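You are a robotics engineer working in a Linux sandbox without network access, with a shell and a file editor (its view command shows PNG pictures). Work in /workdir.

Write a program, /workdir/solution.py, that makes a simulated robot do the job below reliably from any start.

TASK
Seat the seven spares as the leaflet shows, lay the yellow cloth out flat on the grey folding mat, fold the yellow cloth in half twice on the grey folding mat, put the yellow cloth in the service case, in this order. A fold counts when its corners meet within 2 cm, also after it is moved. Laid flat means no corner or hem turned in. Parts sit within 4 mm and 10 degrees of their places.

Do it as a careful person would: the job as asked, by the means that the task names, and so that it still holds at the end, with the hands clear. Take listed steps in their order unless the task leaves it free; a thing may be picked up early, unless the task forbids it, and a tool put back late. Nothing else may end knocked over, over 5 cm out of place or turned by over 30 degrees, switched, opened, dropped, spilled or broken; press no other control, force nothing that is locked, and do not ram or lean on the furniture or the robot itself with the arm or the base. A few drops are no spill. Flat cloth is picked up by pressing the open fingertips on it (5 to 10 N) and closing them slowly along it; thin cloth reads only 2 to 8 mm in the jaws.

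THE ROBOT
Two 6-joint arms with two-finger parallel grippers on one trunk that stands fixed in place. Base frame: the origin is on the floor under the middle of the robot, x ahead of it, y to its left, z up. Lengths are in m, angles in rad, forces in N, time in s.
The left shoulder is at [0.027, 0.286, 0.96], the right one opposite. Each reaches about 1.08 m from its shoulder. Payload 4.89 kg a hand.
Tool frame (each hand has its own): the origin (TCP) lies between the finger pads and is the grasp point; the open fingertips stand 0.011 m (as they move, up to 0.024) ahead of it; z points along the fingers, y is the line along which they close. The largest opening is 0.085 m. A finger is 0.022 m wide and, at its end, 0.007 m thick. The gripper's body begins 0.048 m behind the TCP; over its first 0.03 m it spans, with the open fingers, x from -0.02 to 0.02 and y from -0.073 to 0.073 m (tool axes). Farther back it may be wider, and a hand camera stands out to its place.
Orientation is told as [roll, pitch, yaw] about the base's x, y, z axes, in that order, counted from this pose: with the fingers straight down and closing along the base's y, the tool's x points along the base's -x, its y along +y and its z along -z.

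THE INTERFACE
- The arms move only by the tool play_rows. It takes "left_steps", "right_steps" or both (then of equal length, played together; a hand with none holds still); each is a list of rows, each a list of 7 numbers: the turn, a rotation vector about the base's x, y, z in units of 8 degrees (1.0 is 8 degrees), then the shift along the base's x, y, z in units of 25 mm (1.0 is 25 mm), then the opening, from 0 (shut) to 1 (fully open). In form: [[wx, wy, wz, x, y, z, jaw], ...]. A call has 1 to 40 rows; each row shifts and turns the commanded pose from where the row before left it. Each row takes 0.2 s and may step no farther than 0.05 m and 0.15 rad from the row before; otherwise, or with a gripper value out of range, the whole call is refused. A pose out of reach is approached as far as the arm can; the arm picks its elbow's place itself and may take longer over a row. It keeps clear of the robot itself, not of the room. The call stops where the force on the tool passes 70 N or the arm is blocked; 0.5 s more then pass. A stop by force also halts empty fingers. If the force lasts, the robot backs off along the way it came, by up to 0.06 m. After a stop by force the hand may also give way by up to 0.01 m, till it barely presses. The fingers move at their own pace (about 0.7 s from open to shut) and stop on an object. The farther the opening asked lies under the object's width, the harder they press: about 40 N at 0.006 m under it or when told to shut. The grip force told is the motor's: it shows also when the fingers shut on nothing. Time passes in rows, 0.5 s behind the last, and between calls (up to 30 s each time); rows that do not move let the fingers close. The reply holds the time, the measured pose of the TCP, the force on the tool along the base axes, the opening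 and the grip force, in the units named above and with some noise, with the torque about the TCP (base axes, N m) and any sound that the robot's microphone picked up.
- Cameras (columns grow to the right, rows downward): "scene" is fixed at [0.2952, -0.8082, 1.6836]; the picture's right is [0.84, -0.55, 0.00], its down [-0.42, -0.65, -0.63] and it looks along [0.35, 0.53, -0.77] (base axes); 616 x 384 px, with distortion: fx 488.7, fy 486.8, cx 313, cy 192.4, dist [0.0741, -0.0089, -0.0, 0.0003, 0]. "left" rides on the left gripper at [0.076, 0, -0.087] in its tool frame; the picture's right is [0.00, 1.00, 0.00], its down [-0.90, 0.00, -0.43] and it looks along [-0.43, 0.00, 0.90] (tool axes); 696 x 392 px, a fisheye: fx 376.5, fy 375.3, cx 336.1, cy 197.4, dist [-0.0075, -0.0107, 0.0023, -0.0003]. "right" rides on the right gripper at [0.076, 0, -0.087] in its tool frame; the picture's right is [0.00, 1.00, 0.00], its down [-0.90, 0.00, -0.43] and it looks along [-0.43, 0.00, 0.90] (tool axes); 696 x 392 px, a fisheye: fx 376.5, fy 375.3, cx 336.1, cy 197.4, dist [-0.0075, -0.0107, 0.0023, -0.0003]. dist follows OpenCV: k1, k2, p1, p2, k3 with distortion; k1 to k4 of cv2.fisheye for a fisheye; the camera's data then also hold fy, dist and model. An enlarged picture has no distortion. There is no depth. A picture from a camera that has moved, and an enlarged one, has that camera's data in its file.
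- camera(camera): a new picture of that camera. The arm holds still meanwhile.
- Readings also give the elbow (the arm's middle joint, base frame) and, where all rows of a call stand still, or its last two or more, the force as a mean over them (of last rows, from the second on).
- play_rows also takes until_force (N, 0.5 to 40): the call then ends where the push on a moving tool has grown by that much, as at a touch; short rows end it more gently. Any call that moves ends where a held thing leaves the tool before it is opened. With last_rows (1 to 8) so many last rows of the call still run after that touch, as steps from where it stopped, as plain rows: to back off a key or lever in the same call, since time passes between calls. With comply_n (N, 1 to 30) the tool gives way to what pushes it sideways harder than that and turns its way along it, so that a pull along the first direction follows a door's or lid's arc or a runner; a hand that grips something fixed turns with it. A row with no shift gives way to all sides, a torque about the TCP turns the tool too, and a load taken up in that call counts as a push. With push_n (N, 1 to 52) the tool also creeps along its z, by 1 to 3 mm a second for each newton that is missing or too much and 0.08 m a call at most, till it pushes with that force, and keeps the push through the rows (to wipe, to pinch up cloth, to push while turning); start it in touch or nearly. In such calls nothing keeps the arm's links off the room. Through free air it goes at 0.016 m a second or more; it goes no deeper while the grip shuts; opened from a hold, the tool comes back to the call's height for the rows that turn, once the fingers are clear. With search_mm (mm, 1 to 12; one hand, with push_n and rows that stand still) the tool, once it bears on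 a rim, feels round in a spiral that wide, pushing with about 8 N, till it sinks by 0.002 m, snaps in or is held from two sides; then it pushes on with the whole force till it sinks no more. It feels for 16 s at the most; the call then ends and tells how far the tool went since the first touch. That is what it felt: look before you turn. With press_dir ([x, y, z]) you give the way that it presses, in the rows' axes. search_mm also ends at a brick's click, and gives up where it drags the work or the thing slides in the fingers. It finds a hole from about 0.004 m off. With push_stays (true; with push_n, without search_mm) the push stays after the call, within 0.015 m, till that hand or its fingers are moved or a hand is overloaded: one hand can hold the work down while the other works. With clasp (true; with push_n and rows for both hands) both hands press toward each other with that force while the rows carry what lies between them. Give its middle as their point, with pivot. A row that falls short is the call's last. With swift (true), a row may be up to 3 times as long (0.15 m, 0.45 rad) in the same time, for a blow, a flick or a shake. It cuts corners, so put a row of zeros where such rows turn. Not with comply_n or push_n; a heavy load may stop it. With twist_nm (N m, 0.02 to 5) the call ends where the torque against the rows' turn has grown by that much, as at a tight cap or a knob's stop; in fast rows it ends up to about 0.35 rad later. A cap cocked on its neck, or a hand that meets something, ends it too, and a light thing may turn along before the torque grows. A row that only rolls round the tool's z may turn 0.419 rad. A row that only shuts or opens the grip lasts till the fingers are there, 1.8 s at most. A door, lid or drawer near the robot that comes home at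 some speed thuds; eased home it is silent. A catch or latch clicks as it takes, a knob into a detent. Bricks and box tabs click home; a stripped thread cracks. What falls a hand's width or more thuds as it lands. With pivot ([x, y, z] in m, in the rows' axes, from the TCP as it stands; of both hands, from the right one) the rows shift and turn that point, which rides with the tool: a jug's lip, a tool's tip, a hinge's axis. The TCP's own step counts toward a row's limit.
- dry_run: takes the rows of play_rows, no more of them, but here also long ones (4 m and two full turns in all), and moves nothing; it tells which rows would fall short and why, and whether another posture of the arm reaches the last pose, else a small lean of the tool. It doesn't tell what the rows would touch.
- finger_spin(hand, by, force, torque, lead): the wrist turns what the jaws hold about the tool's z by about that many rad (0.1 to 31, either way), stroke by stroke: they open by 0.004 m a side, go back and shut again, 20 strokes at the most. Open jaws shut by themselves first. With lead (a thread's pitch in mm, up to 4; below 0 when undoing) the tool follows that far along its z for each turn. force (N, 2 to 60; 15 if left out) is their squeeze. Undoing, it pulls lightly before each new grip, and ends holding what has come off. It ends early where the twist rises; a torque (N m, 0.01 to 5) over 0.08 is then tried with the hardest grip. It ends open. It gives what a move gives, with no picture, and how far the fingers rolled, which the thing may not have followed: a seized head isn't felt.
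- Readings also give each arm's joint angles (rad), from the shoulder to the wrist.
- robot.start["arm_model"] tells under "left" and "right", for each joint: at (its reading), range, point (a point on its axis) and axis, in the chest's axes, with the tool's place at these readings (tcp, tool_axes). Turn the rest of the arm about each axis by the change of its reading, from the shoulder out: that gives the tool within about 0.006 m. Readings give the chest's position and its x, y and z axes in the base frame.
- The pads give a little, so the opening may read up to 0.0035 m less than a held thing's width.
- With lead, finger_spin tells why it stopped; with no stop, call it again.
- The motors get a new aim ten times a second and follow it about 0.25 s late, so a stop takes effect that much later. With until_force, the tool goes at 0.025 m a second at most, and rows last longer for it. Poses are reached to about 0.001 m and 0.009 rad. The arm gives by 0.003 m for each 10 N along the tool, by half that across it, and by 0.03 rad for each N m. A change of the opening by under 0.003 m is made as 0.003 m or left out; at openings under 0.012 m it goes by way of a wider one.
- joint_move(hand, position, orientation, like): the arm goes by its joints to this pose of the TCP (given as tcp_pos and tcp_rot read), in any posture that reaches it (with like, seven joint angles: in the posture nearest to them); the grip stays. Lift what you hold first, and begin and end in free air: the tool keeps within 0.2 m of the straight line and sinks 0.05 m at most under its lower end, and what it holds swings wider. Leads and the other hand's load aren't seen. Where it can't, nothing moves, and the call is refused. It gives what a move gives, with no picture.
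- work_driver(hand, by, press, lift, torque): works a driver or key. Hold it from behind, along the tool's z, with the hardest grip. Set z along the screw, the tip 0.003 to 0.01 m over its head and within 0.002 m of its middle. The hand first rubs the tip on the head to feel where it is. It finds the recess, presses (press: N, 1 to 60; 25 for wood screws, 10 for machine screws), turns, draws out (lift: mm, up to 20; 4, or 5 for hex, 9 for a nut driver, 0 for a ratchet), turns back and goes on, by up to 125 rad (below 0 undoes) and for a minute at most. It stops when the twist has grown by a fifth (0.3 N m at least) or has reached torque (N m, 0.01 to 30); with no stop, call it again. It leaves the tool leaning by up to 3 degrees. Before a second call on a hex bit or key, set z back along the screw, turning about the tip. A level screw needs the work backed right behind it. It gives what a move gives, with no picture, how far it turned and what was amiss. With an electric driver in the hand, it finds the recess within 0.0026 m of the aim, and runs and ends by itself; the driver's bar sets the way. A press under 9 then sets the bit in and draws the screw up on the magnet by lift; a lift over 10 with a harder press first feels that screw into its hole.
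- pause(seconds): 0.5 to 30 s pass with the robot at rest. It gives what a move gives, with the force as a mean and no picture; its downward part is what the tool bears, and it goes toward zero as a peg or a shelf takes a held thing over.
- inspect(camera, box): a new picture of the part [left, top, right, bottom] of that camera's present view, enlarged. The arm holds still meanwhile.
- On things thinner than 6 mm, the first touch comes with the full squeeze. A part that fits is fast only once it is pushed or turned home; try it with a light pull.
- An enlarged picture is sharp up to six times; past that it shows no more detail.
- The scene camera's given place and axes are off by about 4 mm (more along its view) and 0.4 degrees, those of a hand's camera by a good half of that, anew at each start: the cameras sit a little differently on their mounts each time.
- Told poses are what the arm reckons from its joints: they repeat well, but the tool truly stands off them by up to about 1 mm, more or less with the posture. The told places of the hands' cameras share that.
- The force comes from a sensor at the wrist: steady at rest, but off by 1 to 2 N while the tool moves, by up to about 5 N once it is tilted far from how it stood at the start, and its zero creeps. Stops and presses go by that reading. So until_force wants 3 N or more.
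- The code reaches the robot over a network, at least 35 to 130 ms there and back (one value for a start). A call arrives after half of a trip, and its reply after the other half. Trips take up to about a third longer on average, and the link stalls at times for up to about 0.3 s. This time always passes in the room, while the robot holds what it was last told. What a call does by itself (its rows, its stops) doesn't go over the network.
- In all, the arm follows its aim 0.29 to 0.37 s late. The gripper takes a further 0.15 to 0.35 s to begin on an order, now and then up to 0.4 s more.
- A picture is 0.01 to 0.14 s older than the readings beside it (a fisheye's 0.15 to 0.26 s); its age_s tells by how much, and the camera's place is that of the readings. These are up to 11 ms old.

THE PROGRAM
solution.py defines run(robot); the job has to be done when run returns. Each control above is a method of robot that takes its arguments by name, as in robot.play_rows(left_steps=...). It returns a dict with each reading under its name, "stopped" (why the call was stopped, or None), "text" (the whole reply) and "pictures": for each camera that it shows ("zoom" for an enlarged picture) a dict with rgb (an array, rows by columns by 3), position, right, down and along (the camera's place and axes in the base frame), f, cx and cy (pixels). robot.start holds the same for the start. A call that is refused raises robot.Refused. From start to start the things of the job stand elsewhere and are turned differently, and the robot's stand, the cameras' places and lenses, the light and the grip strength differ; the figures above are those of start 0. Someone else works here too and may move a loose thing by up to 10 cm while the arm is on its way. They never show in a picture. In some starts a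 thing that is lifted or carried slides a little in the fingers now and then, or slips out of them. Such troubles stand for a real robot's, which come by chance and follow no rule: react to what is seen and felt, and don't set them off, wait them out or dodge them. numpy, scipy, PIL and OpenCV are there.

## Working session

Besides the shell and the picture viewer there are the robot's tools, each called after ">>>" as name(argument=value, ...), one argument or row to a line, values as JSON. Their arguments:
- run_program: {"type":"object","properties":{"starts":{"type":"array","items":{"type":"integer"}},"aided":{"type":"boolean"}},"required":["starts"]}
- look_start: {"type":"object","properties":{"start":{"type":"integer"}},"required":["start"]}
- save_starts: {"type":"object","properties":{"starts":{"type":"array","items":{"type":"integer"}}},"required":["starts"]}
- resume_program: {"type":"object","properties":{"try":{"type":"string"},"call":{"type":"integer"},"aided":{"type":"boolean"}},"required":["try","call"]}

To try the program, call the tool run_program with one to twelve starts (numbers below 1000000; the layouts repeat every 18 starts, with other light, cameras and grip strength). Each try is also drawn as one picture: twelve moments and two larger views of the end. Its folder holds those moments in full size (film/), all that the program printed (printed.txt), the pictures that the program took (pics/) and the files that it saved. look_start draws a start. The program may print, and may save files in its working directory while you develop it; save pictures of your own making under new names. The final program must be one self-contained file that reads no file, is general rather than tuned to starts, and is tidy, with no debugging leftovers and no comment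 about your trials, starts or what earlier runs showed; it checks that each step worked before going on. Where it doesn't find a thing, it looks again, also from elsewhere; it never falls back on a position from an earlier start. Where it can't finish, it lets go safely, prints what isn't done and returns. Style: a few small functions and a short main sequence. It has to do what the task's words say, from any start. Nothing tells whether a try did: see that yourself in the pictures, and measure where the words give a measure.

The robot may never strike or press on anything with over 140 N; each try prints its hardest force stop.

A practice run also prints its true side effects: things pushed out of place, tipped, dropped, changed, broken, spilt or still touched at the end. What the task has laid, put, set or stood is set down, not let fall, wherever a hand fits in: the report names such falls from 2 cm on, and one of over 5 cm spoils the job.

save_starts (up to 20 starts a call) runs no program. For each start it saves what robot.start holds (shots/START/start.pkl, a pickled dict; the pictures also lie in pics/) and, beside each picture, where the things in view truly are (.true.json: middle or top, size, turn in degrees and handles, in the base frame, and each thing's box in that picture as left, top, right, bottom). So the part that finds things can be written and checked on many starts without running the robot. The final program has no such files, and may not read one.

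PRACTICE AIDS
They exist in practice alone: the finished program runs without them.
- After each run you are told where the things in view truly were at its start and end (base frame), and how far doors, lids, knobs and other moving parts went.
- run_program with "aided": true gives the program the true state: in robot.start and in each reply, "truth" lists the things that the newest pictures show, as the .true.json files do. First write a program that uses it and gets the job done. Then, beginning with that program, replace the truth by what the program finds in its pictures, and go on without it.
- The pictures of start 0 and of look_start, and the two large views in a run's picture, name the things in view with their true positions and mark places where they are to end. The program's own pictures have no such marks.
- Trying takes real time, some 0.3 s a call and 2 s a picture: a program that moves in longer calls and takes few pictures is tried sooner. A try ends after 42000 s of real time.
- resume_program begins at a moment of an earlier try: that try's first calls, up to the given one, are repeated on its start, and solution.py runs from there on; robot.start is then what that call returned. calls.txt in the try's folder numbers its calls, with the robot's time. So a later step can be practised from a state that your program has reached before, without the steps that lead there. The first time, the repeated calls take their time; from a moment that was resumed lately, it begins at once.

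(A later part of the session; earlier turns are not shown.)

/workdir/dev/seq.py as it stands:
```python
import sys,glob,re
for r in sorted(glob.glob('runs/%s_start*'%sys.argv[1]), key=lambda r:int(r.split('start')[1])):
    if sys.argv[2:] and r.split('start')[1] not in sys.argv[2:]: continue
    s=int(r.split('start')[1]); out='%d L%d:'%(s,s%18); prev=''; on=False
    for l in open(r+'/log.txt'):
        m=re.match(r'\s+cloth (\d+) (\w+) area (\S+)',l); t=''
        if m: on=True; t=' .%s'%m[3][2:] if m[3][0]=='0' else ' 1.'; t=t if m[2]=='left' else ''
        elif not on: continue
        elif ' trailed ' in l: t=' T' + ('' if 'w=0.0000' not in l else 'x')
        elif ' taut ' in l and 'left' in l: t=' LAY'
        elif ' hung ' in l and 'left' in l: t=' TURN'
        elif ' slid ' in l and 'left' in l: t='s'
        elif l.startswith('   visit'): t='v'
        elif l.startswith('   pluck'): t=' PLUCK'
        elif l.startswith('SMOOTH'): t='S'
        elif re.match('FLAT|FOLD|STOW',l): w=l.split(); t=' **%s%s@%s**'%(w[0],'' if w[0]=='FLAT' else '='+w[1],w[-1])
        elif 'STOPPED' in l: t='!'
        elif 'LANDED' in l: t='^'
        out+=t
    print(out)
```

```bash
cd /workdir && cat src/a_base.py && cat src/b_see.py && cat src/x_dev.py src/x_v.py src/m_cloth.py build.sh b.sh
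```

```text
"""Pack the service case: seat the seven spares, then flatten the cloth, fold it twice and stow it."""
from collections import namedtuple
from itertools import chain, permutations
from types import SimpleNamespace

import cv2
import numpy as np
from scipy.ndimage import gaussian_filter1d, maximum_filter1d
from scipy.optimize import least_squares
from scipy.spatial.transform import Rotation
import pickle, time  #D
T0 = time.time()  #D
np.set_printoptions(precision=4, suppress=True, linewidth=200)  #D
def log(*a):  #D
    with open('log.txt', 'a') as f: print(*a, file=f)  #D

HANDS = ('left', 'right')
ARM_ROOT = {'left': np.array([0.06, 0.42, 0.96]), 'right': np.array([0.06, -0.42, 0.96])}
OPEN = 0.085
TABLE = 0.74


class Unfinished(Exception):
    """A step of the job could not be done."""


# ---------------------------------------------------------------- geometry

def wrap(angle, period=360):
    return (angle + period / 2) % period - period / 2


def heading(v):
    return np.degrees(np.arctan2(v[1], v[0]))


def along(degrees):
    return np.array([np.cos(np.radians(degrees)), np.sin(np.radians(degrees))])


def norm(v):
    return np.linalg.norm(v, axis=-1)


def unit(v):
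    return np.asarray(v, float) / (norm(v)[..., None] + 1e-12)


def turned(points, degrees):
    c, s = along(degrees)
    return np.asarray(points, float) @ np.array([[c, s], [-s, c]])


def placed(points, pose):
    """Points given in the frame of a thing at pose (x, y, turn), in the base frame."""
    return pose[:2] + turned(points, pose[2])


def local(points, pose):
    """The reverse of placed."""
    return turned(np.asarray(points)[..., :2] - pose[:2], -pose[2])


def axes(yaw, pitch=0, roll=0):
    """Tool axes; pitch swings the fingers forward and roll to the left, as seen at that yaw."""
    return Rotation.from_euler('yxz', [-pitch, roll, yaw], degrees=True).as_matrix() @ np.diag([-1, 1, -1])


def tip_ahead(opening):
    return np.interp(opening, [0, 0.02, 0.04, 0.06, OPEN], [0.0245, 0.024, 0.022, 0.0185, 0.011])


def reaches(hand, point, yaw, pitch=0, roll=0):
    """Whether the upper arm and forearm can span the way to the wrist in this pose."""
    fingers = axes(yaw, pitch, roll)[:, 2]
    wrist = point - 0.2421 * fingers - ARM_ROOT[hand]
    offset = np.degrees(np.arcsin(min(1, 0.134 / norm(wrist[:2]))))
    ahead = np.r_[along(heading(wrist) + (offset if hand == 'left' else -offset)), 0]
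    link = unit(np.cross(fingers, [-ahead[1], ahead[0], 0]))
    span = wrist - 0.1 * link * np.sign(link @ ahead)
    return np.hypot(span @ ahead, span[2]) < 0.797


def lean(hand, point, yaw, level=False):
    """The least (pitch, roll) that brings a point within reach; level keeps both fingertips equally high."""
    way = along(heading(point - ARM_ROOT[hand]) - yaw)
    if level:
        way = np.array([np.sign(way[0]), 0])
    return way * next((tilt for tilt in range(50) if reaches(hand, point, yaw, *way * tilt)), 50)


# ---------------------------------------------------------------- the robot

class Arms:
    """Moves and looks. A goal holds any of: p (place), by (shift), yaw, tilt (pitch, roll), w (opening)."""

    def __init__(self, robot):
        self.robot, self.reading = robot, robot.start
        if 'left_tcp_pos' not in self.reading: self.reading = robot.pause(seconds=0.5)  #D
        self.jaw = {hand: OPEN for hand in HANDS}
        self.jaw = {h: min(OPEN, self.width(h)) if self.width(h) > 0.012 else 0. for h in HANDS}  #D
        self.lens = {hand: robot.camera(camera=hand)['pictures'][hand] for hand in HANDS}
        self.mount = {hand: np.zeros(6) for hand in HANDS}
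        self.n = 2; self.truth = None  #D

    def pos(self, hand):
        return np.array(self.reading[hand + '_tcp_pos'])

    def angles(self, hand):
        pitch, roll, yaw = Rotation.from_euler('xyz', self.reading[hand + '_tcp_rot']).as_euler('yxz', degrees=True)
        middle = -35 if hand == 'left' else 35
        return np.array([middle + wrap(yaw - middle), -pitch, roll])

    def width(self, hand):
        return self.reading[hand + '_width']

    def say(s, tag, *hs):  #D
        for h in hs: log('%3d %4.0fs(%4.0f) %-8s %-5s p=%s a=%s w=%.4f F=%s g=%.0f T=%s' % (s.n, s.reading['clock'], time.time() - T0, tag, h, s.pos(h), s.angles(h).round(), s.width(h), np.array(s.reading[h + '_ft_force']), s.reading[h + '_finger_force'], np.array(s.reading[h + '_wrist_torque'])))  #D
    def thing(s, name):  #D
        return [t for t in s.truth or [] if name in t['name']]  #D
    def rows(self, legs, step):
        """Rows for the legs, each a dict of goals by hand, and where they end."""
        now = {hand: np.r_[self.pos(hand), self.angles(hand), self.jaw[hand]]
               for hand in HANDS if any(hand in leg for leg in legs)}
        rows = {hand: [] for hand in now}
        for leg in legs:
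            then = {}
            for hand, old in now.items():
                goal = leg.get(hand, {})
                point = goal.get('p', old[:3]) + np.array(goal.get('by', (0, 0, 0)))
                yaw = goal.get('yaw', old[3])
                tilt = goal.get('tilt', lean(hand, point, yaw) if 'p' in goal else old[4:6])
                then[hand] = np.r_[point, yaw, tilt, goal.get('w', old[6])]
            count = leg.get('n') or int(max(max(norm((then[h] - now[h])[:3]) / leg.get('step', step),
                                                norm((then[h] - now[h])[3:6]) / 7.5) for h in now)) + 1
            for hand in now:
                path = np.linspace(now[hand], then[hand], count + 1)
                for a, b in zip(path, path[1:]):
                    turn = Rotation.from_matrix(axes(*b[3:6]) @ axes(*a[3:6]).T).as_rotvec(degrees=True)
                    opening = b[6] if 'n' in leg else then[hand][6]
                    rows[hand].append(np.r_[turn / 8, (b - a)[:3] / 0.025, np.clip(opening / OPEN, 0, 1)].tolist())
            now = then
        return rows, now

    def move(self, *legs, step=0.045, **options):
        """Play the legs; tells whether every hand got to its goal."""
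        rows, end = self.rows(legs, step)
        for first in range(0, len(next(iter(rows.values()))), 40):
            steps = {hand + '_steps': rows[hand][first:first + 40] for hand in rows}
            self.reading = self.robot.play_rows(**steps, **options)
            self.n += 1  #D
            if self.reading['stopped']:
                if 'as much as was asked' not in self.reading['stopped']: log('  STOPPED', self.n, self.reading['stopped'])  #D
                break
        self.jaw.update({hand: end[hand][6] for hand in end})
        for h in end:  #D
            if norm(end[h][:3] - self.pos(h)) > 0.008 and not options: log('  SHORT', self.n, h, end[h], self.pos(h), self.angles(h), [l for l in self.reading['text'].split('\n') if not l.startswith(('left_', 'right_', 'chest', 'clock'))])  #D
        if 'sound' in self.reading['text'] or 'hear' in self.reading['text']: log('  SOUND', self.n, [l for l in self.reading['text'].split('\n') if 'sound' in l or 'hear' in l])  #D
        return not self.reading['stopped'] and all(norm(end[hand][:3] - self.pos(hand)) < 0.006 for hand in end)

    def can(self, *legs):
        """Whether the arms could play the legs."""
        rows, _ = self.rows(legs, 0.2)
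        self.n += 1  #D
        return 'fall short' not in self.robot.dry_run(**{hand + '_steps': rows[hand] for hand in rows})['text']

    def go(self, hand, *goals, **options):
        return self.move(*[{hand: goal} for goal in goals], **options)

    def park(self, hand):
        """Lift a hand and draw it back to its own side."""
        here = self.pos(hand)
        self.go(hand, dict(p=[*here[:2], max(here[2], TABLE + 0.2)]),
                dict(p=[0.38, 0.58 if hand == 'left' else -0.58, TABLE + 0.42], yaw=0))

    def look(self, hand, at=None, radius=None):
        """A still picture from a hand: its whole view, or enlarged round a point."""
        self.reading = self.robot.pause(seconds=0.5)
        if at is None:
            reply = self.robot.camera(camera=hand)
            self.n += 2; self.truth = reply.get('truth')  #D
            return trued(reply['pictures'][hand], self.mount[hand])
        frame = axes(*self.angles(hand))
        right, down, ahead = np.array([[0, 1, 0], [-0.9, 0, -0.43], [-0.43, 0, 0.9]]) @ frame.T
        view = dict(self.lens[hand], position=self.pos(hand) + frame @ [0.076, 0, -0.087],
                    right=right, down=down, along=ahead)
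        rim = project(view, [np.add(at, [*radius * along(a), 0]) for a in range(0, 360, 30)])
        low = np.clip(rim.min(0), 0, [636, 332])
        high = np.clip(rim.max(0), low + 60, [696, 392])
        reply = self.robot.inspect(camera=hand, box=[int(v) for v in (*low, *high)])
        self.n += 2; self.truth = reply.get('truth')  #D
        return trued(reply['pictures']['zoom'], self.mount[hand])

    def view(self, hand, at, radius, height, yaw=0, pitch=0, back=0.03):
        """Bring a hand as nearly over a point as it reaches, height above the table, and look at the point."""
        point = np.r_[at[:2] - along(yaw) * (back + height * np.tan(np.radians(pitch))), TABLE + height]
        while not reaches(hand, point, yaw, *lean(hand, point, yaw).clip(-10, 10) + [pitch, 0]):
            point[:2] -= 0.005 * unit(point[:2] - ARM_ROOT[hand][:2])
        tilt = (pitch, 0) if reaches(hand, point, yaw, pitch) else lean(hand, point, yaw).clip(-10, 10) + [pitch, 0]
        here = self.pos(hand)
        rise = [dict(p=[*here[:2], min(point[2], TABLE + 0.16)])] if here[2] < min(point[2], TABLE + 0.14) - 0.005 else []
        self.go(hand, *rise, dict(p=point, yaw=yaw, tilt=tilt))
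        return self.look(hand, at, radius)


# ---------------------------------------------------------------- pictures

def trued(pic, mount):
    """The picture with its camera's place and axes corrected by mount (a turn and a shift)."""
    frame = np.array([pic['right'], pic['down'], pic['along']]).T
    right, down, ahead = (frame @ Rotation.from_rotvec(mount[:3]).as_matrix()).T
    return dict(pic, right=right, down=down, along=ahead, position=pic['position'] + frame @ mount[3:])


def project(pic, points):
    frame = np.array([pic['right'], pic['down'], pic['along']]).T
    x, y, z = np.moveaxis((np.asarray(points, float) - pic['position']) @ frame, -1, 0)
    if pic.get('model') == 'fisheye':
        r = np.hypot(x, y) + 1e-12
        angle = np.arctan2(r, z)
        scale = angle * np.polyval([*pic['dist'][::-1], 1], angle ** 2) / r
    else:
        scale = 1 / np.maximum(z, 1e-6)
    return np.stack([pic['cx'] + pic['f'] * x * scale, pic['cy'] + pic.get('fy', pic['f']) * y * scale], -1)


def unproject(pic, pixel, z):
    """Where the ray through a pixel of an enlarged picture meets height z."""
    ray = (pixel - [pic['cx'], pic['cy']]) / pic['f'] @ np.array([pic['right'], pic['down']]) + pic['along']
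    return pic['position'] + ray * (z - pic['position'][2]) / ray[2]


def sample(pic, places, z):
    """The colours at a grid of places (x, y) at height z, NaN where unseen."""
    u, v = np.moveaxis(project(pic, np.dstack([places, np.full(places.shape[:2], z)])), -1, 0).astype(np.float32)
    return cv2.remap(pic['rgb'].astype(np.float32), u, v, cv2.INTER_LINEAR, borderValue=(np.nan,) * 3)


def grid(mid, half, px):
    """Places px apart round mid: rows along x, columns along y."""
    n = round(half / px)
    return mid[:2] + np.dstack(np.mgrid[-n:n + 1, -n:n + 1]) * px


def blur(image, sigma):
    return cv2.GaussianBlur(image, (0, 0), sigma)


def paint(image, colour):
    """How surely each pixel has a colour, from 0 to 1."""
    red, green, blue = np.moveaxis(np.log(image + 12), -1, 0)
    a, b = red - green, blue - green
    grey = (0.2 - abs(a), 0.2 - abs(b), (a + b) / 2 + 0.13)
    margins = {'green': (-0.05 - a, -0.04 - b, a + 0.7), 'red': (a - 1.1,), 'blue': (-0.5 - a, b - 0.05),
               'orange': (a - 0.08, 1 - a, -0.35 - b), 'brown': (a - 0.05, -0.25 - b),
               'amber': (a - 0.05, 0.6 - a, -0.85 - b), 'yellow': (a + 0.02, 0.45 - a, -0.6 - b),
               'pale': (0.18 - abs(a), b + 0.45, green - 5), 'grey': grey, 'dark': (*grey, 5.2 - green),
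               'white': ((green - 5.22) / 6, 0.25 - abs(a)), 'black': ((4.5 - np.maximum(red, green)) / 18,)}[colour]
    return np.nan_to_num(np.clip(0.5 + 12 * np.min(margins, 0), 0, 1))


def edges(image):
    """Edge directions as complex numbers of twice their angle, about 1 long on a clear edge."""
    dx, dy = np.nan_to_num(np.gradient(np.atleast_3d(blur(np.log(image + 25), 1)), axis=(0, 1)))
    field = ((dx + 1j * dy) ** 2).sum(-1)
    return field / (2.5 * blur(abs(field), 3) + 0.002)


def foam_only(image):
    """One channel in which the foam's top stands out from both the dark walls and the orange floors of its pockets."""
    shade = image[..., 2:] - 0.55 * image[..., :1]
    return 100 * np.clip(shade / np.median(np.r_[shade[shade > 8], 25]), 0.4, 1.3)


def circle(radius, x=0, y=0):
    """Outlines are given in mm and kept as rows of (x, y, normal) in m."""
    out = along(np.arange(0, 360, 7.5)).T
    return np.c_[([x, y] + radius * out) / 1000, out]


def stroke(a, b):
    dx, dy = unit(np.subtract(b, a))
    count = int(np.clip(norm(np.subtract(b, a)) / 2.5, 2, 14))
    return np.c_[np.linspace(a, b, count + 2)[1:-1] / 1000, np.tile([dy, -dx], (count, 1))]


def box(dx, dy, x=0, y=0):
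    corners = np.array([[dx, dy], [-dx, dy], [-dx, -dy], [dx, -dy]]) + [x, y]
    return np.vstack([stroke(a, b) for a, b in zip(corners, np.roll(corners, -1, 0))])


def match(pics, marks, mid, reach, px, turns=(0,), floor=TABLE):
    """Scores for every turn and place near mid. A mark is (mm above floor, outline, 'edge', 'rim' or colour, weight)."""
    pad = int(max(norm(shape[:, :2]).max() for _, shape, _, _ in marks) / px) + 2
    half = round(reach / px)
    size = 2 * half + 1
    score, seen = np.zeros((len(turns), size, size), np.float32), np.zeros((size, size))
    for pic in pics:
        maps = {z: sample(pic, grid(mid, (half + pad) * px, px), floor + z / 1000) for z in {mark[0] for mark in marks}}
        fields = {}
        for z, shape, cue, weight in marks:
            if (z, cue) not in fields:
                image = foam_only(maps[z]) if cue == 'rim' else maps[z]
                fields[z, cue] = edges(image) if cue in ('edge', 'rim') else paint(image, cue)
            field = fields[z, cue]
            for k, turn in enumerate(turns):
                cells = np.rint(turned(shape[:, :2], turn) / px).astype(int) + pad
                ways = (turned(shape[:, 2:], turn) @ [1, -1j]) ** 2 if np.iscomplexobj(field) else np.ones(len(shape))
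                for (i, j), way in zip(cells, (ways * weight / len(shape)).tolist()):
                    score[k] += (field[i:i + size, j:j + size] * way).real
        seen += ~np.isnan(maps[z][pad:-pad, pad:-pad, 0])
    return score / np.maximum(seen, min(2, len(pics))) / sum(max(mark[3], 0) for mark in marks)


def locate(pics, marks, mid, reach, px, turns=(0,), floor=TABLE):
    """The best score near mid and its pose (x, y, turn)."""
    score = match(pics, marks, mid, reach, px, turns, floor)
    k, i, j = np.unravel_index(score.argmax(), score.shape)
    return score.max(), np.r_[mid[:2] + (np.array([i, j]) - round(reach / px)) * px, turns[k]]


def calibrate(pics, landmarks, pose, px):
    """How a camera truly sits on its hand, from a thing's landmarks (mark, place on it) in several views."""
    sightings = []
    for pic in pics:
        for mark, spot in landmarks:
            score, at = locate([pic], [mark], placed(spot, pose), 50 * px, px, (pose[2],))
            z = TABLE + mark[0] / 1000
            if score > 0.3:
                sightings.append((pic, project(pic, [*at[:2], z]), z, spot))

    def misses(x):
        seen = [unproject(trued(pic, x[:6]), pixel, z)[:2] - placed(spot, x[6:]) for pic, pixel, z, spot in sightings]
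        return np.r_[np.ravel(seen) / 0.0003, x[:3] / 0.004, x[3:6] / 0.0025]

    fit = least_squares(misses, np.r_[np.zeros(6), pose], loss='soft_l1', x_scale='jac')
    log('   calib', len(sightings), np.degrees(fit.x[:3]), fit.x[3:6] * 1000, fit.x[6:], np.median(abs(fit.fun)) * 0.3)  #D
    return fit.x[:6], fit.x[6:]


def truth_cloth(arms, hand='left'):
    r = arms.robot.camera(camera='scene'); arms.n += 1; arms.truth = r.get('truth')
    t = arms.thing('yellow cloth')[0]
    return np.array(t['own_corners']), t['lies_open']


def square(C):
    m = C.mean(0)
    return {k: C[np.argmax((C - m)[:, :2] @ v)] for k, v in dict(nl=(-1, 1), nr=(-1, -1), fl=(1, 1), fr=(1, -1)).items()}


def snap(arms, hand, at, r, tag):
    pic = arms.look(hand, at, r)
    cv2.imwrite('sv_%03d_%s.jpg' % (arms.n, tag), pic['rgb'][::-1, ::-1, ::-1])
    t = arms.thing('yellow cloth')
    if t: log('   snap', arms.n, tag, t[0]['lies_open'], t[0]['own_corners'])


def observe(arms, hand, at, yaw, dist=0.16, height=0.09, pitch=40):
    arms.go(hand, dict(p=[*(at[:2] - along(yaw) * dist), TABLE + height + 0.08], yaw=yaw, tilt=(pitch, 0), w=OPEN), dict(by=[0, 0, -0.08]))


def topview(arms, mat, tag, side=True):
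    arms.move({'right': dict(p=[mat[0] - 0.15, mat[1] - 0.36, 1.0], yaw=0), 'left': dict(w=OPEN, by=[0, 0, 0.1])})
    pic = arms.view('left', np.r_[mat[:2], MAT_TOP], 0.23, 0.36, 0, back=0.06)
    im = np.nan_to_num(sample(pic, grid(mat, 0.2, 0.0005), 0.744)).astype(np.uint8)[..., ::-1].copy()
    t = arms.thing('yellow cloth')[0]; C = np.array(t['own_corners'])
    for j, c in enumerate(C):
        q = ((c[:2] - mat[:2]) / 0.0005 + 400)[::-1].astype(int); cv2.circle(im, tuple(q), 4, (0, 0, 255), -1); cv2.putText(im, '%d' % round((c[2] - 0.743) * 1000), tuple(q + [6, -6]), 0, 0.8, (255, 0, 0), 2)
    cv2.imwrite('sv_%03d_%s.jpg' % (arms.n, tag), im)
    pickle.dump((pic, t, mat), open('sv_%03d_%s.pkl' % (arms.n, tag), 'wb'))
    log('   top', arms.n, tag, t['lies_open'], C.tolist(), 'sides', norm(C - np.roll(C, 1, 0)).round(3), 'diag', norm(C - np.roll(C, 2, 0))[:2].round(3))
    if side: sideview(arms, np.r_[C.mean(0)[:2], 0.75], tag)
    return C


def sideview(arms, p, tag, r=0.17):
    sc = arms.lens.get('scene')
    if sc is None: sc = arms.lens['scene'] = arms.robot.camera(camera='scene')['pictures']['scene']; arms.n += 1
    uv = project(sc, p); s = r / norm(p - sc['position']) * sc['f']
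    b = np.clip([uv[0] - s * 1.2, uv[1] - s * 1.2, uv[0] + s * 1.2, uv[1] + s * 1.2], 0, [616, 384, 616, 384])
    r = arms.robot.inspect(camera='scene', box=[int(v) for v in b]); arms.n += 1; arms.truth = r.get('truth')
    cv2.imwrite('sv_%03d_%s_s.jpg' % (arms.n, tag), r['pictures']['zoom']['rgb'][..., ::-1])
    log('   side', arms.n, tag, [t['own_corners'] for t in arms.thing('yellow cloth')])
MAT_TOP = TABLE + 0.002


def resumed(robot, state):
    arms = Arms(robot)
    mat, leaflet, case, mount = state
    arms.mount = {h: np.array(m) for h, m in mount.items()}
    return arms, SimpleNamespace(mat=np.array(mat), brink=mat[0] - 0.218, leaflet=np.array(leaflet), case=np.array(case), loose=[], filled=7)


def variant():
    import fcntl
    with open('/workdir/queue.txt', 'r+') as f:
        fcntl.flock(f, fcntl.LOCK_EX); lines = f.read().split('\n'); f.seek(0); f.truncate(); f.write('\n'.join(lines[1:]))
    log('VARIANT', lines[0])
    return SimpleNamespace(**eval('dict(%s)' % lines[0]))


def report(arms, scene, at, tag):
    cloth = find_cloth(arms, scene, at)
    flaws(cloth, 0.012); truth_gaps(arms)
    log(tag, arms.n, round(arms.reading['clock']))
    return cloth


def report_case(arms, scene, tag='STOW'):
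    cloth = see_cloth(arms, scene, placed([-0.059, 0], scene.case), 'right', 0.14)
    if cloth: flaws(cloth, 0.012); log('   in case', local(cloth.outline, scene.case).min(0) + [0.059, 0], local(cloth.outline, scene.case).max(0) + [0.059, 0]); truth_gaps(arms)
    log(tag, arms.n, round(arms.reading['clock']))
    sideview(arms, np.r_[placed([-0.059, 0], scene.case), 0.75], 'case', 0.1)
    return cloth


def run(robot):
    arms = Arms(robot)
    try:
        vars(P).update(vars(variant())); CAP[0] = 750
        scene = survey(arms); scene.filled = 7
        pickle.dump((scene.mat, scene.leaflet, scene.case, arms.mount), open('scene.pkl', 'wb'))
        pack_cloth(arms, scene)
    except Unfinished as e:
        print('not done:', e); log('not done', e)
    except Exception:
        import traceback; log(traceback.format_exc()); print('BUG')
#!/bin/bash
# usage: build.sh files...   (dev build);  FINAL=1 build.sh files...
cd /workdir/src
if [ -n "$FINAL" ]; then cat "$@" | grep -v '#D$' > ../solution.py; else cat "$@" > ../solution.py; fi
cd ..; python3 -c "import ast;ast.parse(open('solution.py').read())" && wc -l solution.py
#!/bin/bash
./build.sh a_base.py b_see.py c_spares.py d_see.py e_flat.py $( [ -f src/f_fold.py ] && echo f_fold.py ) x_dev.py state.py "$@"
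```

```bash
cd /workdir && python3 dev/seq.py 144 2>&1 | cut -c1-900; cat dev/last.py; ls runs | tail -20
```

```text
125 L17: .21 T LAY .41 T LAY .71^ .71^ .71 LAY .67 LAY 1. LAY .99vvv 1.v 1.S LAY 1.vvvv 1.vvvv 1.v!v!v 1.S LAY .99vvvv 1.v! 1.S LAY
144 L0: .16 .16 T .32! T .26 T .10 .10 T .49 T LAY .70 LAY .69 LAY .47 T .26 .25 .29 T .23 .29 T .32 T LAY .59 LAY .58 LAY
145 L1: .20 T .32 T .37 T LAY .65 LAY .87s TURN 1.Ss TURN 1.v 1.v 1.S **FLAT@400** .52 **FOLD1=1@434** .26 **FOLD2=2@481** **STOW=3@515**
147 L3: .19 T .36 T LAY .97s TURN 1.v! 1.vv 1.Ss TURN 1.S **FLAT@348** .51 **FOLD1=1@391** .26 **FOLD2=2@438** **STOW=3@473**
148 L4: .24 T .39 T .36 T .42 T LAY .68 LAY .98s TURN 1.Sss TURN 1.v 1.vv 1.Ss TURN 1.S **FLAT@566** .52 **FOLD1=1@611** .26 **FOLD2=2@662** **STOW=3@701**
149 L5: .28 T LAY .95s TURN 1.v! 1.v 1.vv 1.Sss TURN .99vv 1.Ss TURN 1.vv 1.v 1.S **FLAT@462**! .52 **FOLD1=1@504** .26 **FOLD2=2@567** **STOW=3@602**
151 L7: .30 T LAY .75s TURN .97vvv .99vv 1.v 1.Ss TURN 1.v 1.S **FLAT@394** .52 **FOLD1=1@444** .26 **FOLD2=2@494** **STOW=3@534**
152 L8: .20 T .40 T LAY .57 LAY .82s TURN 1.v 1.v 1.Sss TURN 1.S **FLAT@374** .52 **FOLD1=1@410** .27 **FOLD2=2@457** **STOW=3@492**
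157 L13: .27 T LAY .59 LAY .92s TURN 1.v .99Ss TURN .99v!vv .95v .95Ss TURN 1.S **FLAT@433**! .51 **FOLD1=1@477** .27 **FOLD2=2@530** **STOW=3@566**
158 L14: .19 T .45 T .30 T .34 T .36 T LAY .68s .64 LAY .76 LAY 1.s TURN 1.v 1.v 1.Sss TURN 1.vv 1.vv 1.v 1.Ss! TURN 1.v 1.v 1.v 1.S **FLAT@764** .51 **FOLD1=1@805** .27 **FOLD2=None@857**
160 L16: .30 T .33 T .40 T LAY .73ss TURN .98vv! .98v .99Sss TURN 1.v 1.v 1.S **FLAT@447** .52 **FOLD1=1@481** .25 **FOLD2=2@528** **STOW=3@563**
161 L17: .22 T .38 T LAY .60^ .60 LAY .61 LAY .96 LAY .97vvvvvv .99v!v 1.S LAY .88vvvvv .92v 1.vv 1.S LAY .97vvv .99v!v 1.S **FLAT@743** .52 **FOLD1=None@781**
import sys,glob,re
for run in sys.argv[1:]:
  for r in sorted(glob.glob('runs/%s_start*'%run), key=lambda r:int(r.split('start')[1])):
    s=int(r.split('start')[1]); out=''; stage=None
    for l in open(r+'/log.txt'):
        m=re.match(r'\s*(\d+)\s+\d+s\(\s*\d+\) (faces\d+|pinch)\s+(\w+).* w=(\S+) .*g=(\d+)',l)
        if m: out+=' %s:%.1f'%(m[2],float(m[4])*1000)
        elif 'SHAPE' in l: out+=re.sub(' +',' ',l.rstrip()).replace('SHAPE','')
        elif 'OPEN CORNER' in l: out+=' OC='+l.split()[-1]
        elif re.match('FLAT|FOLD|STOW',l): stage=l.strip()
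        elif 'GAPS' in l and stage:
            g=eval(l[l.find('['):l.find(']')+1]); g2=eval(l[l.find('2d')+3:l.find(' z ')])
            if stage[:5] in ('FOLD2','STOW '): print(s,'L%d'%(s%18),stage,(max(g),max(g2)),re.sub(' +',' ',l[l.find(' z '):].rstrip()),'|',out)
            out=''; stage=None
137_start103
138_start117
139_start103
140_start117
141_start103
142_start117
143_start103
144_start125
144_start144
144_start145
144_start147
144_start148
144_start149
144_start151
144_start152
144_start157
144_start158
144_start160
144_start161
145_start147
```

```bash
cd /workdir && tail -25 runs/144_start161/log.txt | cut -c1-260; echo ------; grep -n "cloth \|pair\|corner\|pinch\|trailed\|STOPPED\|SHORT\|laid\|neighbour\|pluck\|LANDED\|span" runs/144_start144/log.txt | cut -c1-230 | head -120
```

```text
   heights [(-3, 0, 1), (4, 6, 2), (8, 12, 2), (5, 10, 1)]
   visit left [0.6258 0.2787] 48 8 -42 0.0
  STOPPED 339 stopped in row 3 (left hand): the held thing left the tool; the commanded pose is now the measured one
   visit left [0.3644 0.27  ] 136 5 46 0.4
   cloth 346 left area 1.00 0.97 [[0.629, 0.28, 0.746], [0.362, 0.272, 0.747], [0.365, 0.008, 0.743], [0.639, 0.015, 0.749]]
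   heights [(-3, 0, 2), (4, 6, 2), (1, 3, 1), (1, 4, 2)]
SMOOTH 2 349 743
   GAPS [267, 274, 264, 265, 379, 378] 2d [267, 274, 264, 265, 379, 378] z [3. 4. 0. 6.] 0.97
   flaws [] sides [0.2763 0.2701 0.2663 0.2795] diag [0.383 0.389]
FLAT 349 743
   GAPS [267, 274, 264, 265, 379, 378] 2d [267, 274, 264, 265, 379, 378] z [3. 4. 0. 6.] 0.97
   far grip 0.04 0.0
353  759s(1374) gathered left  p=[0.6201 0.1468 0.7845] a=[ 2. -0.  0.] w=0.0026 F=[-0.3  0.1 -0.5] g=38 T=[-0.05 -0.03  0.02]
353  759s(1374) gathered right p=[0.3722 0.1393 0.7853] a=[ 2. -0. -0.] w=0.0026 F=[ 0.6  0.2 -0.8] g=38 T=[-0.06  0.07 -0.02]
354  764s(1391) up       left  p=[ 0.5379 -0.0466  0.9179] a=[  0.   0. -25.] w=0.0026 F=[-0.3  1.6  0.6] g=38 T=[-0.23 -0.05  0.06]
354  764s(1391) up       right p=[ 0.2873 -0.0481  0.9175] a=[  0.  -0. -25.] w=0.0026 F=[1.9 0.3 1. ] g=38 T=[ 0.06  0.23 -0.11]
355  768s(1408) draped   left  p=[0.5229 0.1312 0.7784] a=[ -0.   0. -45.] w=0.0026 F=[-0.7  1.4  0.9] g=38 T=[-0.19 -0.13  0.12]
355  768s(1408) draped   right p=[0.2738 0.132  0.7786] a=[  0.  -0. -45.] w=0.0026 F=[ 2.4 -0.6  2. ] g=38 T=[ 0.31  0.22 -0.24]
   cloth 360 left area 0.52 0.51 [[0.538, -0.006, 0.747], [0.266, 0.0, 0.739], [0.263, -0.001, 0.742], [0.533, -0.009, 0.754]]
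   hang [7. 9.]
   SHAPE [-1.1 -0.3  2.   0.9] fill 1.001 tips [2.  0.6 0.6 0.6] seams 0
FOLD1 None 360 781
   GAPS [272, 270, 4, 9, 275, 268] 2d [272, 270, 3, 6, 275, 267] z [ 4. -4. -1. 11.] 0.51
   side 362 f0 [[[0.538, -0.006, 0.747], [0.266, 0.0, 0.739], [0.263, -0.001, 0.742], [0.533, -0.009, 0.754]]]
not done the cloth could not be laid flat
------
10:   cloth 51 left area 0.16 0.21 [[0.713, 0.378, 0.741], [0.668, 0.319, 0.741], [0.639, 0.185, 0.741], [0.685, 0.328, 0.776]]
11:   corner (np.float64(1.763807318355526), 1, {'left': (Tip(at=array([0.6402, 0.2105]), out=array([-0.5773,  0.8165]), flaw=np.float64(1.7638073183555252), index=np.int64(67)), np.float64(35.25989075184236))})
14:   cloth 65 left area 0.16 0.21 [[0.713, 0.378, 0.741], [0.668, 0.319, 0.741], [0.639, 0.185, 0.741], [0.685, 0.328, 0.776]]
15:   corner (np.float64(0.23359941567602943), 2, {'left': (Tip(at=array([0.6397, 0.1883]), out=array([-0.7575, -0.6528]), flaw=np.float64(0.23359941567602943), index=np.int64(88)), np.float64(-49.24693255800355))})
18: 72  105s(  91) pinch    left  p=[0.6589 0.2044 0.7819] a=[-49.   0.   4.] w=0.0024 F=[-0.2  0.3 -0.9] g=40 T=[-0.03 -0.04  0.  ]
19: 74  115s( 124) trailed  left  p=[0.6551 0.2725 0.7754] a=[ 0. -0.  0.] w=0.0024 F=[1.  0.2 2. ] g=40 T=[-0.04  0.13 -0.03]
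20:   cloth 77 right area 0.33 0.36 [[0.671, 0.023, 0.743], [0.731, 0.055, 0.746], [0.659, 0.272, 0.751], [0.576, 0.159, 0.743]]
21:   cloth 85 left area 0.32 0.39 [[0.671, 0.023, 0.743], [0.731, 0.055, 0.746], [0.651, 0.286, 0.767], [0.576, 0.159, 0.743]]
22:   corner (np.float64(-12.344412240254714), 5, {'left': (Tip(at=array([0.6325, 0.0118]), out=array([-0.328 , -0.9447]), flaw=np.float64(0.7399774124659682), index=np.int64(399)), np.float64(-19.149295108274032))})
25:  STOPPED 92 stopped in row 2 (left hand): the held thing left the tool; the commanded pose is now the measured one
26: 92  148s( 187) pinch    left  p=[0.6422 0.0353 0.786 ] a=[-19.  -0.   3.] w=0.0000 F=[ 0.2 -0.1 -0.2] g=30 T=[ 0.02  0.03 -0.01]
29: 99  158s( 218) pinch    left  p=[0.6453 0.041  0.7856] a=[-19.  -0.   3.] w=0.0031 F=[-0.7  0.5 -0.2] g=41 T=[-0.02 -0.11 -0.04]
30:101  166s( 250) trailed  left  p=[0.656  0.2739 0.7763] a=[-0.  1.  0.] w=0.0031 F=[-0.3 -0.1  1.7] g=41 T=[-0.07 -0.05 -0.04]
31:   cloth 104 right area 0.33 0.36 [[0.682, 0.27, 0.761], [0.742, 0.276, 0.745], [0.678, 0.036, 0.747], [0.647, 0.026, 0.751]]
32:   cloth 112 left area 0.26 0.39 [[0.687, 0.269, 0.766], [0.747, 0.271, 0.741], [0.678, 0.035, 0.747], [0.647, 0.026, 0.75]]
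33:   corner (np.float64(-11.95835233325836), 7, {'left': (Tip(at=array([0.6706, 0.0247]), out=array([ 0.7034, -0.7108]), flaw=np.float64(0.5225781716092593), index=np.int64(426)), np.float64(44.69954963931406))})
36:119  197s( 322) pinch    left  p=[0.6565 0.0509 0.7846] a=[45.  0.  3.] w=0.0029 F=[ 0.4 -0.1 -0.3] g=40 T=[ 0.05  0.08 -0.02]
37:121  206s( 365) trailed  left  p=[0.6559 0.2744 0.7756] a=[-0.  0. -0.] w=0.0029 F=[ 0.2 -0.6  0.3] g=41 T=[0.03 0.01 0.05]
38:   cloth 124 right area 0.26 0.3 [[0.636, 0.092, 0.745], [0.744, 0.046, 0.743], [0.662, 0.273, 0.758], [0.63, 0.28, 0.758]]
39:   cloth 132 left area 0.10 0.3 [[0.636, 0.091, 0.745], [0.744, 0.046, 0.743], [0.663, 0.279, 0.755], [0.642, 0.303, 0.751]]
40:   corner (np.float64(-7.589440809307897), 3, {'left': (Tip(at=array([0.6816, 0.0796]), out=array([ 0.7761, -0.6306]), flaw=np.float64(2.2326564841501186), index=np.int64(264)), np.float64(50.908156744974804))})
43:   cloth 146 left area 0.10 0.3 [[0.636, 0.091, 0.745], [0.744, 0.046, 0.743], [0.663, 0.279, 0.755], [0.642, 0.303, 0.751]]
44:   corner (np.float64(-3.913257507072254), 1, {'left': (Tip(at=array([0.6822, 0.0175]), out=array([ 0.4402, -0.8979]), flaw=9, index=np.int64(143)), np.float64(26.11350429999638))})
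48:154  263s( 472) pinch    left  p=[0.6737 0.0435 0.7833] a=[26. -0.  3.] w=0.0041 F=[0.1 0.3 0.1] g=41 T=[-0.04  0.01 -0.02]
49:156  271s( 500) trailed  left  p=[0.6554 0.2739 0.775 ] a=[ 0. -0.  0.] w=0.0029 F=[ 0.2 -0.9  0.8] g=41 T=[0.07 0.01 0.04]
50:   cloth 159 right area 0.50 0.52 [[0.679, 0.111, 0.753], [0.676, 0.238, 0.773], [0.774, 0.071, 0.748], [0.597, -0.021, 0.743]]
51:   cloth 167 left area 0.49 0.63 [[0.678, 0.111, 0.753], [0.697, 0.327, 0.741], [0.775, 0.07, 0.743], [0.597, -0.021, 0.743]]
52:   corner (np.float64(-12.210236312090132), 6, {'left': (Tip(at=array([ 0.5962, -0.012 ]), out=array([-0.5634, -0.8262]), flaw=np.float64(2.3895844331153895), index=np.int64(170)), np.float64(-34.29462626640171))})
55:174  306s( 569) pinch    left  p=[0.6077 0.0071 0.7839] a=[-34.   0.   3.] w=0.0029 F=[ 0.   0.  -0.2] g=12 T=[ 0.03  0.   -0.04]
56:176  314s( 590) trailed  left  p=[0.6556 0.274  0.7753] a=[-0. -0. -0.] w=0.0029 F=[-0.2 -0.6  0.7] g=13 T=[ 0.07 -0.04 -0.01]
57:   cloth 179 right area 0.58 0.6 [[0.682, 0.113, 0.743], [0.598, -0.054, 0.749], [0.754, 0.062, 0.744], [0.655, 0.273, 0.751]]
58:   neighbour Tip(at=array([0.7804, 0.0698]), out=array([ 0.9864, -0.1646]), flaw=np.float64(0.5781509224461797), index=np.int64(313)) 80.52495867909187 0.0
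61:186  332s( 639) pinch    right p=[0.7495 0.0806 0.7832] a=[80. -0.  3.] w=0.0024 F=[-0.2 -0.9 -1.2] g=41 T=[ 0.16 -0.02 -0.02]
62:   span before 0.215
65:   span 0.225
66:191  344s( 691) laid     left  p=[0.7874 0.1065 0.781 ] a=[-45.   0.  -0.] w=0.0029 F=[-0.3 -0.3  0.1] g=12 T=[ 0.   -0.03 -0.03]
67:191  344s( 691) laid     right p=[ 0.7859 -0.1177  0.7805] a=[45. -0. -0.] w=0.0024 F=[-0.5  0.2 -0.5] g=41 T=[ 0.   -0.08  0.04]
68:   cloth 197 left area 0.70 0.88 [[0.541, 0.091, 0.754], [0.581, -0.173, 0.753], [0.774, -0.136, 0.743], [0.784, 0.108, 0.764]]
69:   pair 6.0 [0.7988 0.1267] [ 0.8082 -0.1362] {'left': (np.float64(-42.88695195745686), np.float64(1.8947806286936005e-15)), 'right': (np.float64(54.307087853402805), np.float64(0.0))}
74:206  370s( 744) pinch    left  p=[0.7739 0.0992 0.7832] a=[-43.  -0.  -3.] w=0.0024 F=[-0.2 -1.   0.2] g=41 T=[ 0.01 -0.02 -0.05]
75:206  370s( 744) pinch    right p=[ 0.7883 -0.1178  0.7851] a=[54.  0.  3.] w=0.0024 F=[-0.1  0.2 -0.3] g=41 T=[ 0.11  0.   -0.02]
76:   span before 0.217
79:   span 0.223
80:211  381s( 799) laid     left  p=[0.7859 0.1057 0.7807] a=[-45.   0.   0.] w=0.0024 F=[-0.3 -0.9  0.4] g=41 T=[-0.1  -0.03 -0.08]
81:211  381s( 799) laid     right p=[ 0.7847 -0.1173  0.7815] a=[45.  0.  0.] w=0.0024 F=[0.  0.7 0.3] g=41 T=[0.11 0.02 0.05]
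82:   cloth 217 left area 0.69 0.87 [[0.566, 0.116, 0.752], [0.581, -0.151, 0.752], [0.771, -0.134, 0.743], [0.809, 0.104, 0.761]]
83:   pair 9.0 [0.8326 0.0985] [0.5666 0.0798] {'left': (np.float64(-86.33872753196772), np.float64(0.4877362199969392)), 'right': (np.float64(59.75645577183309), np.float64(1.8947806286936005e-15))}
88:226  410s( 857) pinch    left  p=[0.7944 0.085  0.7826] a=[-87.   0.  -3.] w=0.0031 F=[ 0.2 -0.3  0.1] g=18 T=[ 0.03  0.05 -0.03]
89:226  410s( 857) pinch    right p=[0.5922 0.0766 0.7849] a=[60. -0. -3.] w=0.0017 F=[ 0.7 -0.3 -0.5] g=40 T=[ 0.06  0.08 -0.03]
90:   span before 0.202
93:   span 0.193
94:231  421s( 904) laid     left  p=[0.774  0.0912 0.7784] a=[-45.  -0.   0.] w=0.0031 F=[-0.2 -0.6  0.5] g=18 T=[-0.02 -0.01 -0.02]
95:231  421s( 904) laid     right p=[ 0.7752 -0.1013  0.779 ] a=[45. -0. -0.] w=0.0017 F=[0.2 0.  0.6] g=41 T=[0.1  0.02 0.04]
96:   cloth 237 left area 0.47 0.62 [[0.745, -0.115, 0.761], [0.553, -0.08, 0.743], [0.624, 0.111, 0.749], [0.749, 0.103, 0.754]]
97:   corner (np.float64(1.570750386019773), 13, {'left': (Tip(at=array([ 0.6947, -0.1095]), out=array([ 0.3731, -0.9278]), flaw=np.float64(1.570750386019773), index=np.int64(422)), np.float64(21.908945493840093))})
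100:244  448s( 948) pinch    left  p=[ 0.6981 -0.0904  0.7823] a=[22. -0.  3.] w=0.0019 F=[ 0.2  0.5 -0.1] g=38 T=[-0.03  0.04 -0.04]
101:246  456s( 978) trailed  left  p=[0.6552 0.2744 0.7765] a=[-0.  0. -0.] w=0.0019 F=[0.3 0.  0.8] g=38 T=[-0.05  0.02  0.02]
102:   cloth 249 right area 0.36 0.4 [[0.687, 0.294, 0.765], [0.594, 0.157, 0.744], [0.692, 0.005, 0.743], [0.634, 0.088, 0.745]]
103:   cloth 257 left area 0.26 0.42 [[0.708, 0.322, 0.741], [0.594, 0.157, 0.744], [0.692, 0.005, 0.743], [0.634, 0.088, 0.745]]
104:   corner (np.float64(-10.183571281598681), 9, {'left': (Tip(at=array([0.6921, 0.0357]), out=array([-0.0087, -1.    ]), flaw=np.float64(1.8933492874567512), index=np.int64(501)), np.float64(-0.5013074880561703))})
107:   cloth 271 left area 0.25 0.42 [[0.708, 0.322, 0.741], [0.594, 0.157, 0.744], [0.692, 0.005, 0.743], [0.634, 0.088, 0.745]]
108:   corner (np.float64(-9.403858395162505), 12, {'left': (Tip(at=array([0.7527, 0.0698]), out=array([ 0.834 , -0.5517]), flaw=np.float64(1.9294453717387743), index=np.int64(564)), np.float64(56.514769213264685))})
111:   cloth 285 left area 0.29 0.42 [[0.708, 0.322, 0.741], [0.594, 0.157, 0.744], [0.692, 0.005, 0.743], [0.634, 0.088, 0.745]]
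112:   corner (np.float64(-8.894816141522739), 2, {'left': (Tip(at=array([0.6212, 0.0843]), out=array([-0.9321, -0.3622]), flaw=np.float64(0.7631235461178845), index=np.int64(164)), np.float64(-68.76651198625026))})
116:293  538s(1101) pinch    left  p=[0.6483 0.0941 0.7853] a=[-69.   0.   3.] w=0.0029 F=[0.  0.3 0.4] g=40 T=[-0.01  0.   -0.02]
117:295  547s(1134) trailed  left  p=[0.655  0.2739 0.7761] a=[-0. -0. -0.] w=0.0024 F=[0.8 0.  0.7] g=42 T=[-0.05  0.09 -0.05]
118:   cloth 301 right area 0.28 0.34 [[0.613, 0.054, 0.766], [0.603, 0.148, 0.76], [0.649, 0.24, 0.741], [0.665, 0.274, 0.76]]
119:   cloth 309 left area 0.23 0.34 [[0.613, 0.054, 0.767], [0.599, 0.148, 0.759], [0.652, 0.239, 0.741], [0.66, 0.275, 0.747]]
120:   corner (np.float64(-9.314859883552472), 2, {'left': (Tip(at=array([0.5947, 0.0822]), out=array([ 0.2009, -0.9796]), flaw=np.float64(0.7322172923691315), index=np.int64(121)), np.float64(11.590894308297152))})
123:   cloth 323 left area 0.29 0.34 [[0.613, 0.054, 0.767], [0.599, 0.148, 0.759], [0.652, 0.239, 0.741], [0.66, 0.275, 0.747]]
124:   corner (np.float64(-9.80409477760881), 2, {'left': (Tip(at=array([0.6193, 0.0574]), out=array([ 0.294 , -0.9558]), flaw=np.float64(1.1672910935553817), index=np.int64(136)), np.float64(17.097743171255615))})
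127:330  601s(1213) pinch    left  p=[0.622  0.0822 0.785 ] a=[17.  0.  3.] w=0.0031 F=[0.3 0.1 0. ] g=41 T=[-0.01  0.04 -0.05]
128:332  609s(1242) trailed  left  p=[0.655  0.2742 0.7748] a=[ 0. -0. -0.] w=0.0031 F=[ 0.3 -0.2 -0.4] g=41 T=[-0.04  0.03  0.04]
129:   cloth 335 right area 0.43 0.45 [[0.644, 0.274, 0.776], [0.573, 0.092, 0.748], [0.682, -0.013, 0.743], [0.705, 0.089, 0.743]]
130:   cloth 343 left area 0.32 0.47 [[0.642, 0.313, 0.741], [0.573, 0.091, 0.749], [0.682, -0.013, 0.743], [0.705, 0.089, 0.743]]
131:   corner (np.float64(-13.510166995730156), 4, {'left': (Tip(at=array([ 0.6747, -0.0193]), out=array([ 0.1169, -0.9931]), flaw=np.float64(1.1984061226435645), index=np.int64(232)), np.float64(6.713027374291755))})
134:350  640s(1297) pinch    left  p=[0.6769 0.0049 0.7837] a=[ 7. -0.  3.] w=0.0019 F=[ 0.1  0.4 -0.3] g=41 T=[-0.05  0.02 -0.01]
135:352  647s(1319) trailed  left  p=[0.6555 0.2737 0.7765] a=[-0.  0. -0.] w=0.0019 F=[ 0.3 -0.5  0.2] g=41 T=[0.04 0.02 0.03]
136:   cloth 355 right area 0.37 0.4 [[0.664, -0.045, 0.743], [0.609, 0.087, 0.743], [0.652, 0.273, 0.754], [0.652, 0.087, 0.771]]
137:   neighbour Tip(at=array([0.5817, 0.0405]), out=array([-0.9651, -0.262 ]), flaw=np.float64(1.2923606512771064), index=np.int64(807)) 105.18614528071299 0.0
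141:363  672s(1412) pinch    right p=[0.6078 0.0488 0.7857] a=[105.  -0.  -3.] w=0.0031 F=[ 0.7  0.4 -0.7] g=41 T=[-0.05  0.06 -0.03]
142:   span before 0.230
145:   span 0.246
146:368  684s(1470) laid     left  p=[0.7959 0.1173 0.7801] a=[-45.  -0.   0.] w=0.0019 F=[ 0.2 -2.1  0.2] g=41 T=[ 0.05  0.03 -0.04]
147:368  684s(1470) laid     right p=[ 0.7963 -0.1289  0.7798] a=[45. -0. -0.] w=0.0031 F=[-0.1  1.7 -0.7] g=40 T=[0.   0.02 0.08]
148:   cloth 380 left area 0.59 0.63 [[0.694, -0.203, 0.765], [0.745, -0.102, 0.744], [0.8, 0.092, 0.774], [0.629, 0.021, 0.754]]
149:   pair 6.7 [0.7963 0.1054] [ 0.8087 -0.17  ] {'left': (np.float64(-176.62978075732872), np.float64(0.4739109400626456)), 'right': (np.float64(40.52389172731833), np.float64(0.0))}
154:389  716s(1526) pinch    left  p=[0.7961 0.0746 0.785 ] a=[-176.    0.    3.] w=0.0017 F=[ 0.4  0.1 -0.2] g=37 T=[-0.02  0.06 -0.04]
155:389  716s(1526) pinch    right p=[ 0.7901 -0.1459  0.7833] a=[41. -0.  3.] w=0.0019 F=[ 0.5 -0.5 -0.5] g=41 T=[0.09 0.06 0.  ]
156:   span before 0.221
159:   span 0.230
160:394  728s(1577) laid     left  p=[0.7887 0.1086 0.7804] a=[-46.   0.  -0.] w=0.0017 F=[ 0.3 -6.   0.7] g=36 T=[-0.09  0.08 -0.14]
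161:394  728s(1577) laid     right p=[ 0.7881 -0.1189  0.7799] a=[46.  0.  0.] w=0.0024 F=[-0.2  5.3 -0.6] g=41 T=[ 0.15 -0.06  0.12]
162:   cloth 400 left area 0.58 0.65 [[0.693, -0.173, 0.747], [0.726, -0.061, 0.756], [0.821, 0.139, 0.747], [0.621, 0.032, 0.754]]
163:   pair 8.2 [0.8192 0.1573] [ 0.827  -0.1185] {'left': (np.float64(-33.42817072209505), np.float64(1.8947806286936005e-15)), 'right': (np.float64(67.37735126413574), np.float64(0.0))}
169:410  758s(1647) pinch    left  p=[0.8067 0.1271 0.7826] a=[-34.   0.  -3.] w=0.0031 F=[ 0.4  0.1 -0.3] g=41 T=[-0.03  0.07 -0.03]
170:410  758s(1647) pinch    right p=[ 0.7935 -0.0994  0.7847] a=[68.  0.  3.] w=0.0024 F=[ 0.2 -0.4 -0.8] g=41 T=[ 0.09  0.01 -0.04]
171:   span before 0.227
174:   span 0.242
175:415  770s(1696) laid     left  p=[0.7944 0.1156 0.7801] a=[-45.  -0.  -0.] w=0.0031 F=[ 0.3 -1.4  0.1] g=40 T=[-0.04  0.03 -0.07]
176:415  770s(1696) laid     right p=[ 0.7946 -0.127   0.7802] a=[45.  0. -0.] w=0.0024 F=[ 0.2  1.5 -0.4] g=41 T=[0.03 0.05 0.06]
177:not done the cloth could not be laid flat
```

```bash
cd /workdir && ls runs/144_start144/*.jpg; cat dev/sheet.py; python3 dev/sheet.py 6 330 runs/144_start144/sv_*.jpg
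```

```text
runs/144_start144/sv_051_left.jpg
runs/144_start144/sv_065_left.jpg
runs/144_start144/sv_077_right.jpg
runs/144_start144/sv_085_left.jpg
runs/144_start144/sv_104_right.jpg
runs/144_start144/sv_112_left.jpg
runs/144_start144/sv_124_right.jpg
runs/144_start144/sv_132_left.jpg
runs/144_start144/sv_146_left.jpg
runs/144_start144/sv_159_right.jpg
runs/144_start144/sv_167_left.jpg
runs/144_start144/sv_179_right.jpg
runs/144_start144/sv_197_left.jpg
runs/144_start144/sv_217_left.jpg
runs/144_start144/sv_237_left.jpg
runs/144_start144/sv_249_right.jpg
runs/144_start144/sv_257_left.jpg
runs/144_start144/sv_271_left.jpg
runs/144_start144/sv_285_left.jpg
runs/144_start144/sv_301_right.jpg
runs/144_start144/sv_309_left.jpg
runs/144_start144/sv_323_left.jpg
runs/144_start144/sv_335_right.jpg
runs/144_start144/sv_343_left.jpg
runs/144_start144/sv_355_right.jpg
runs/144_start144/sv_380_left.jpg
runs/144_start144/sv_400_left.jpg
import sys, cv2, numpy as np, glob, os
def sheet(files, cols, w, out='/tmp/a.png', h=None):
    ims = []
    for f in files:
        im = cv2.imread(f) if isinstance(f, str) else f
        s = w / im.shape[1]
        if h: s = min(s, h / im.shape[0])
        im = cv2.resize(im, None, fx=s, fy=s, interpolation=cv2.INTER_AREA if s < 1 else cv2.INTER_CUBIC)
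        if isinstance(f, str):
            t = '/'.join(f.split('/')[-3::2])[:-4] if f.count('/') > 1 else f
            cv2.putText(im, t, (3, 14), 0, 0.45, (0, 0, 0), 3); cv2.putText(im, t, (3, 14), 0, 0.45, (255, 255, 255), 1)
        ims.append(im)
    rows = []
    for i in range(0, len(ims), cols):
        r = ims[i:i + cols]; H = max(x.shape[0] for x in r)
        row = np.zeros((H, w * cols, 3), np.uint8)
        for j, x in enumerate(r): row[:x.shape[0], j * w:j * w + min(w, x.shape[1])] = x[:, :w]
        rows.append(row)
    cv2.imwrite(out, np.vstack(rows))
if __name__ == '__main__':
    sheet([f for f in sys.argv[3:] if __import__("os").path.exists(f)], int(sys.argv[1]), int(sys.argv[2]))
```

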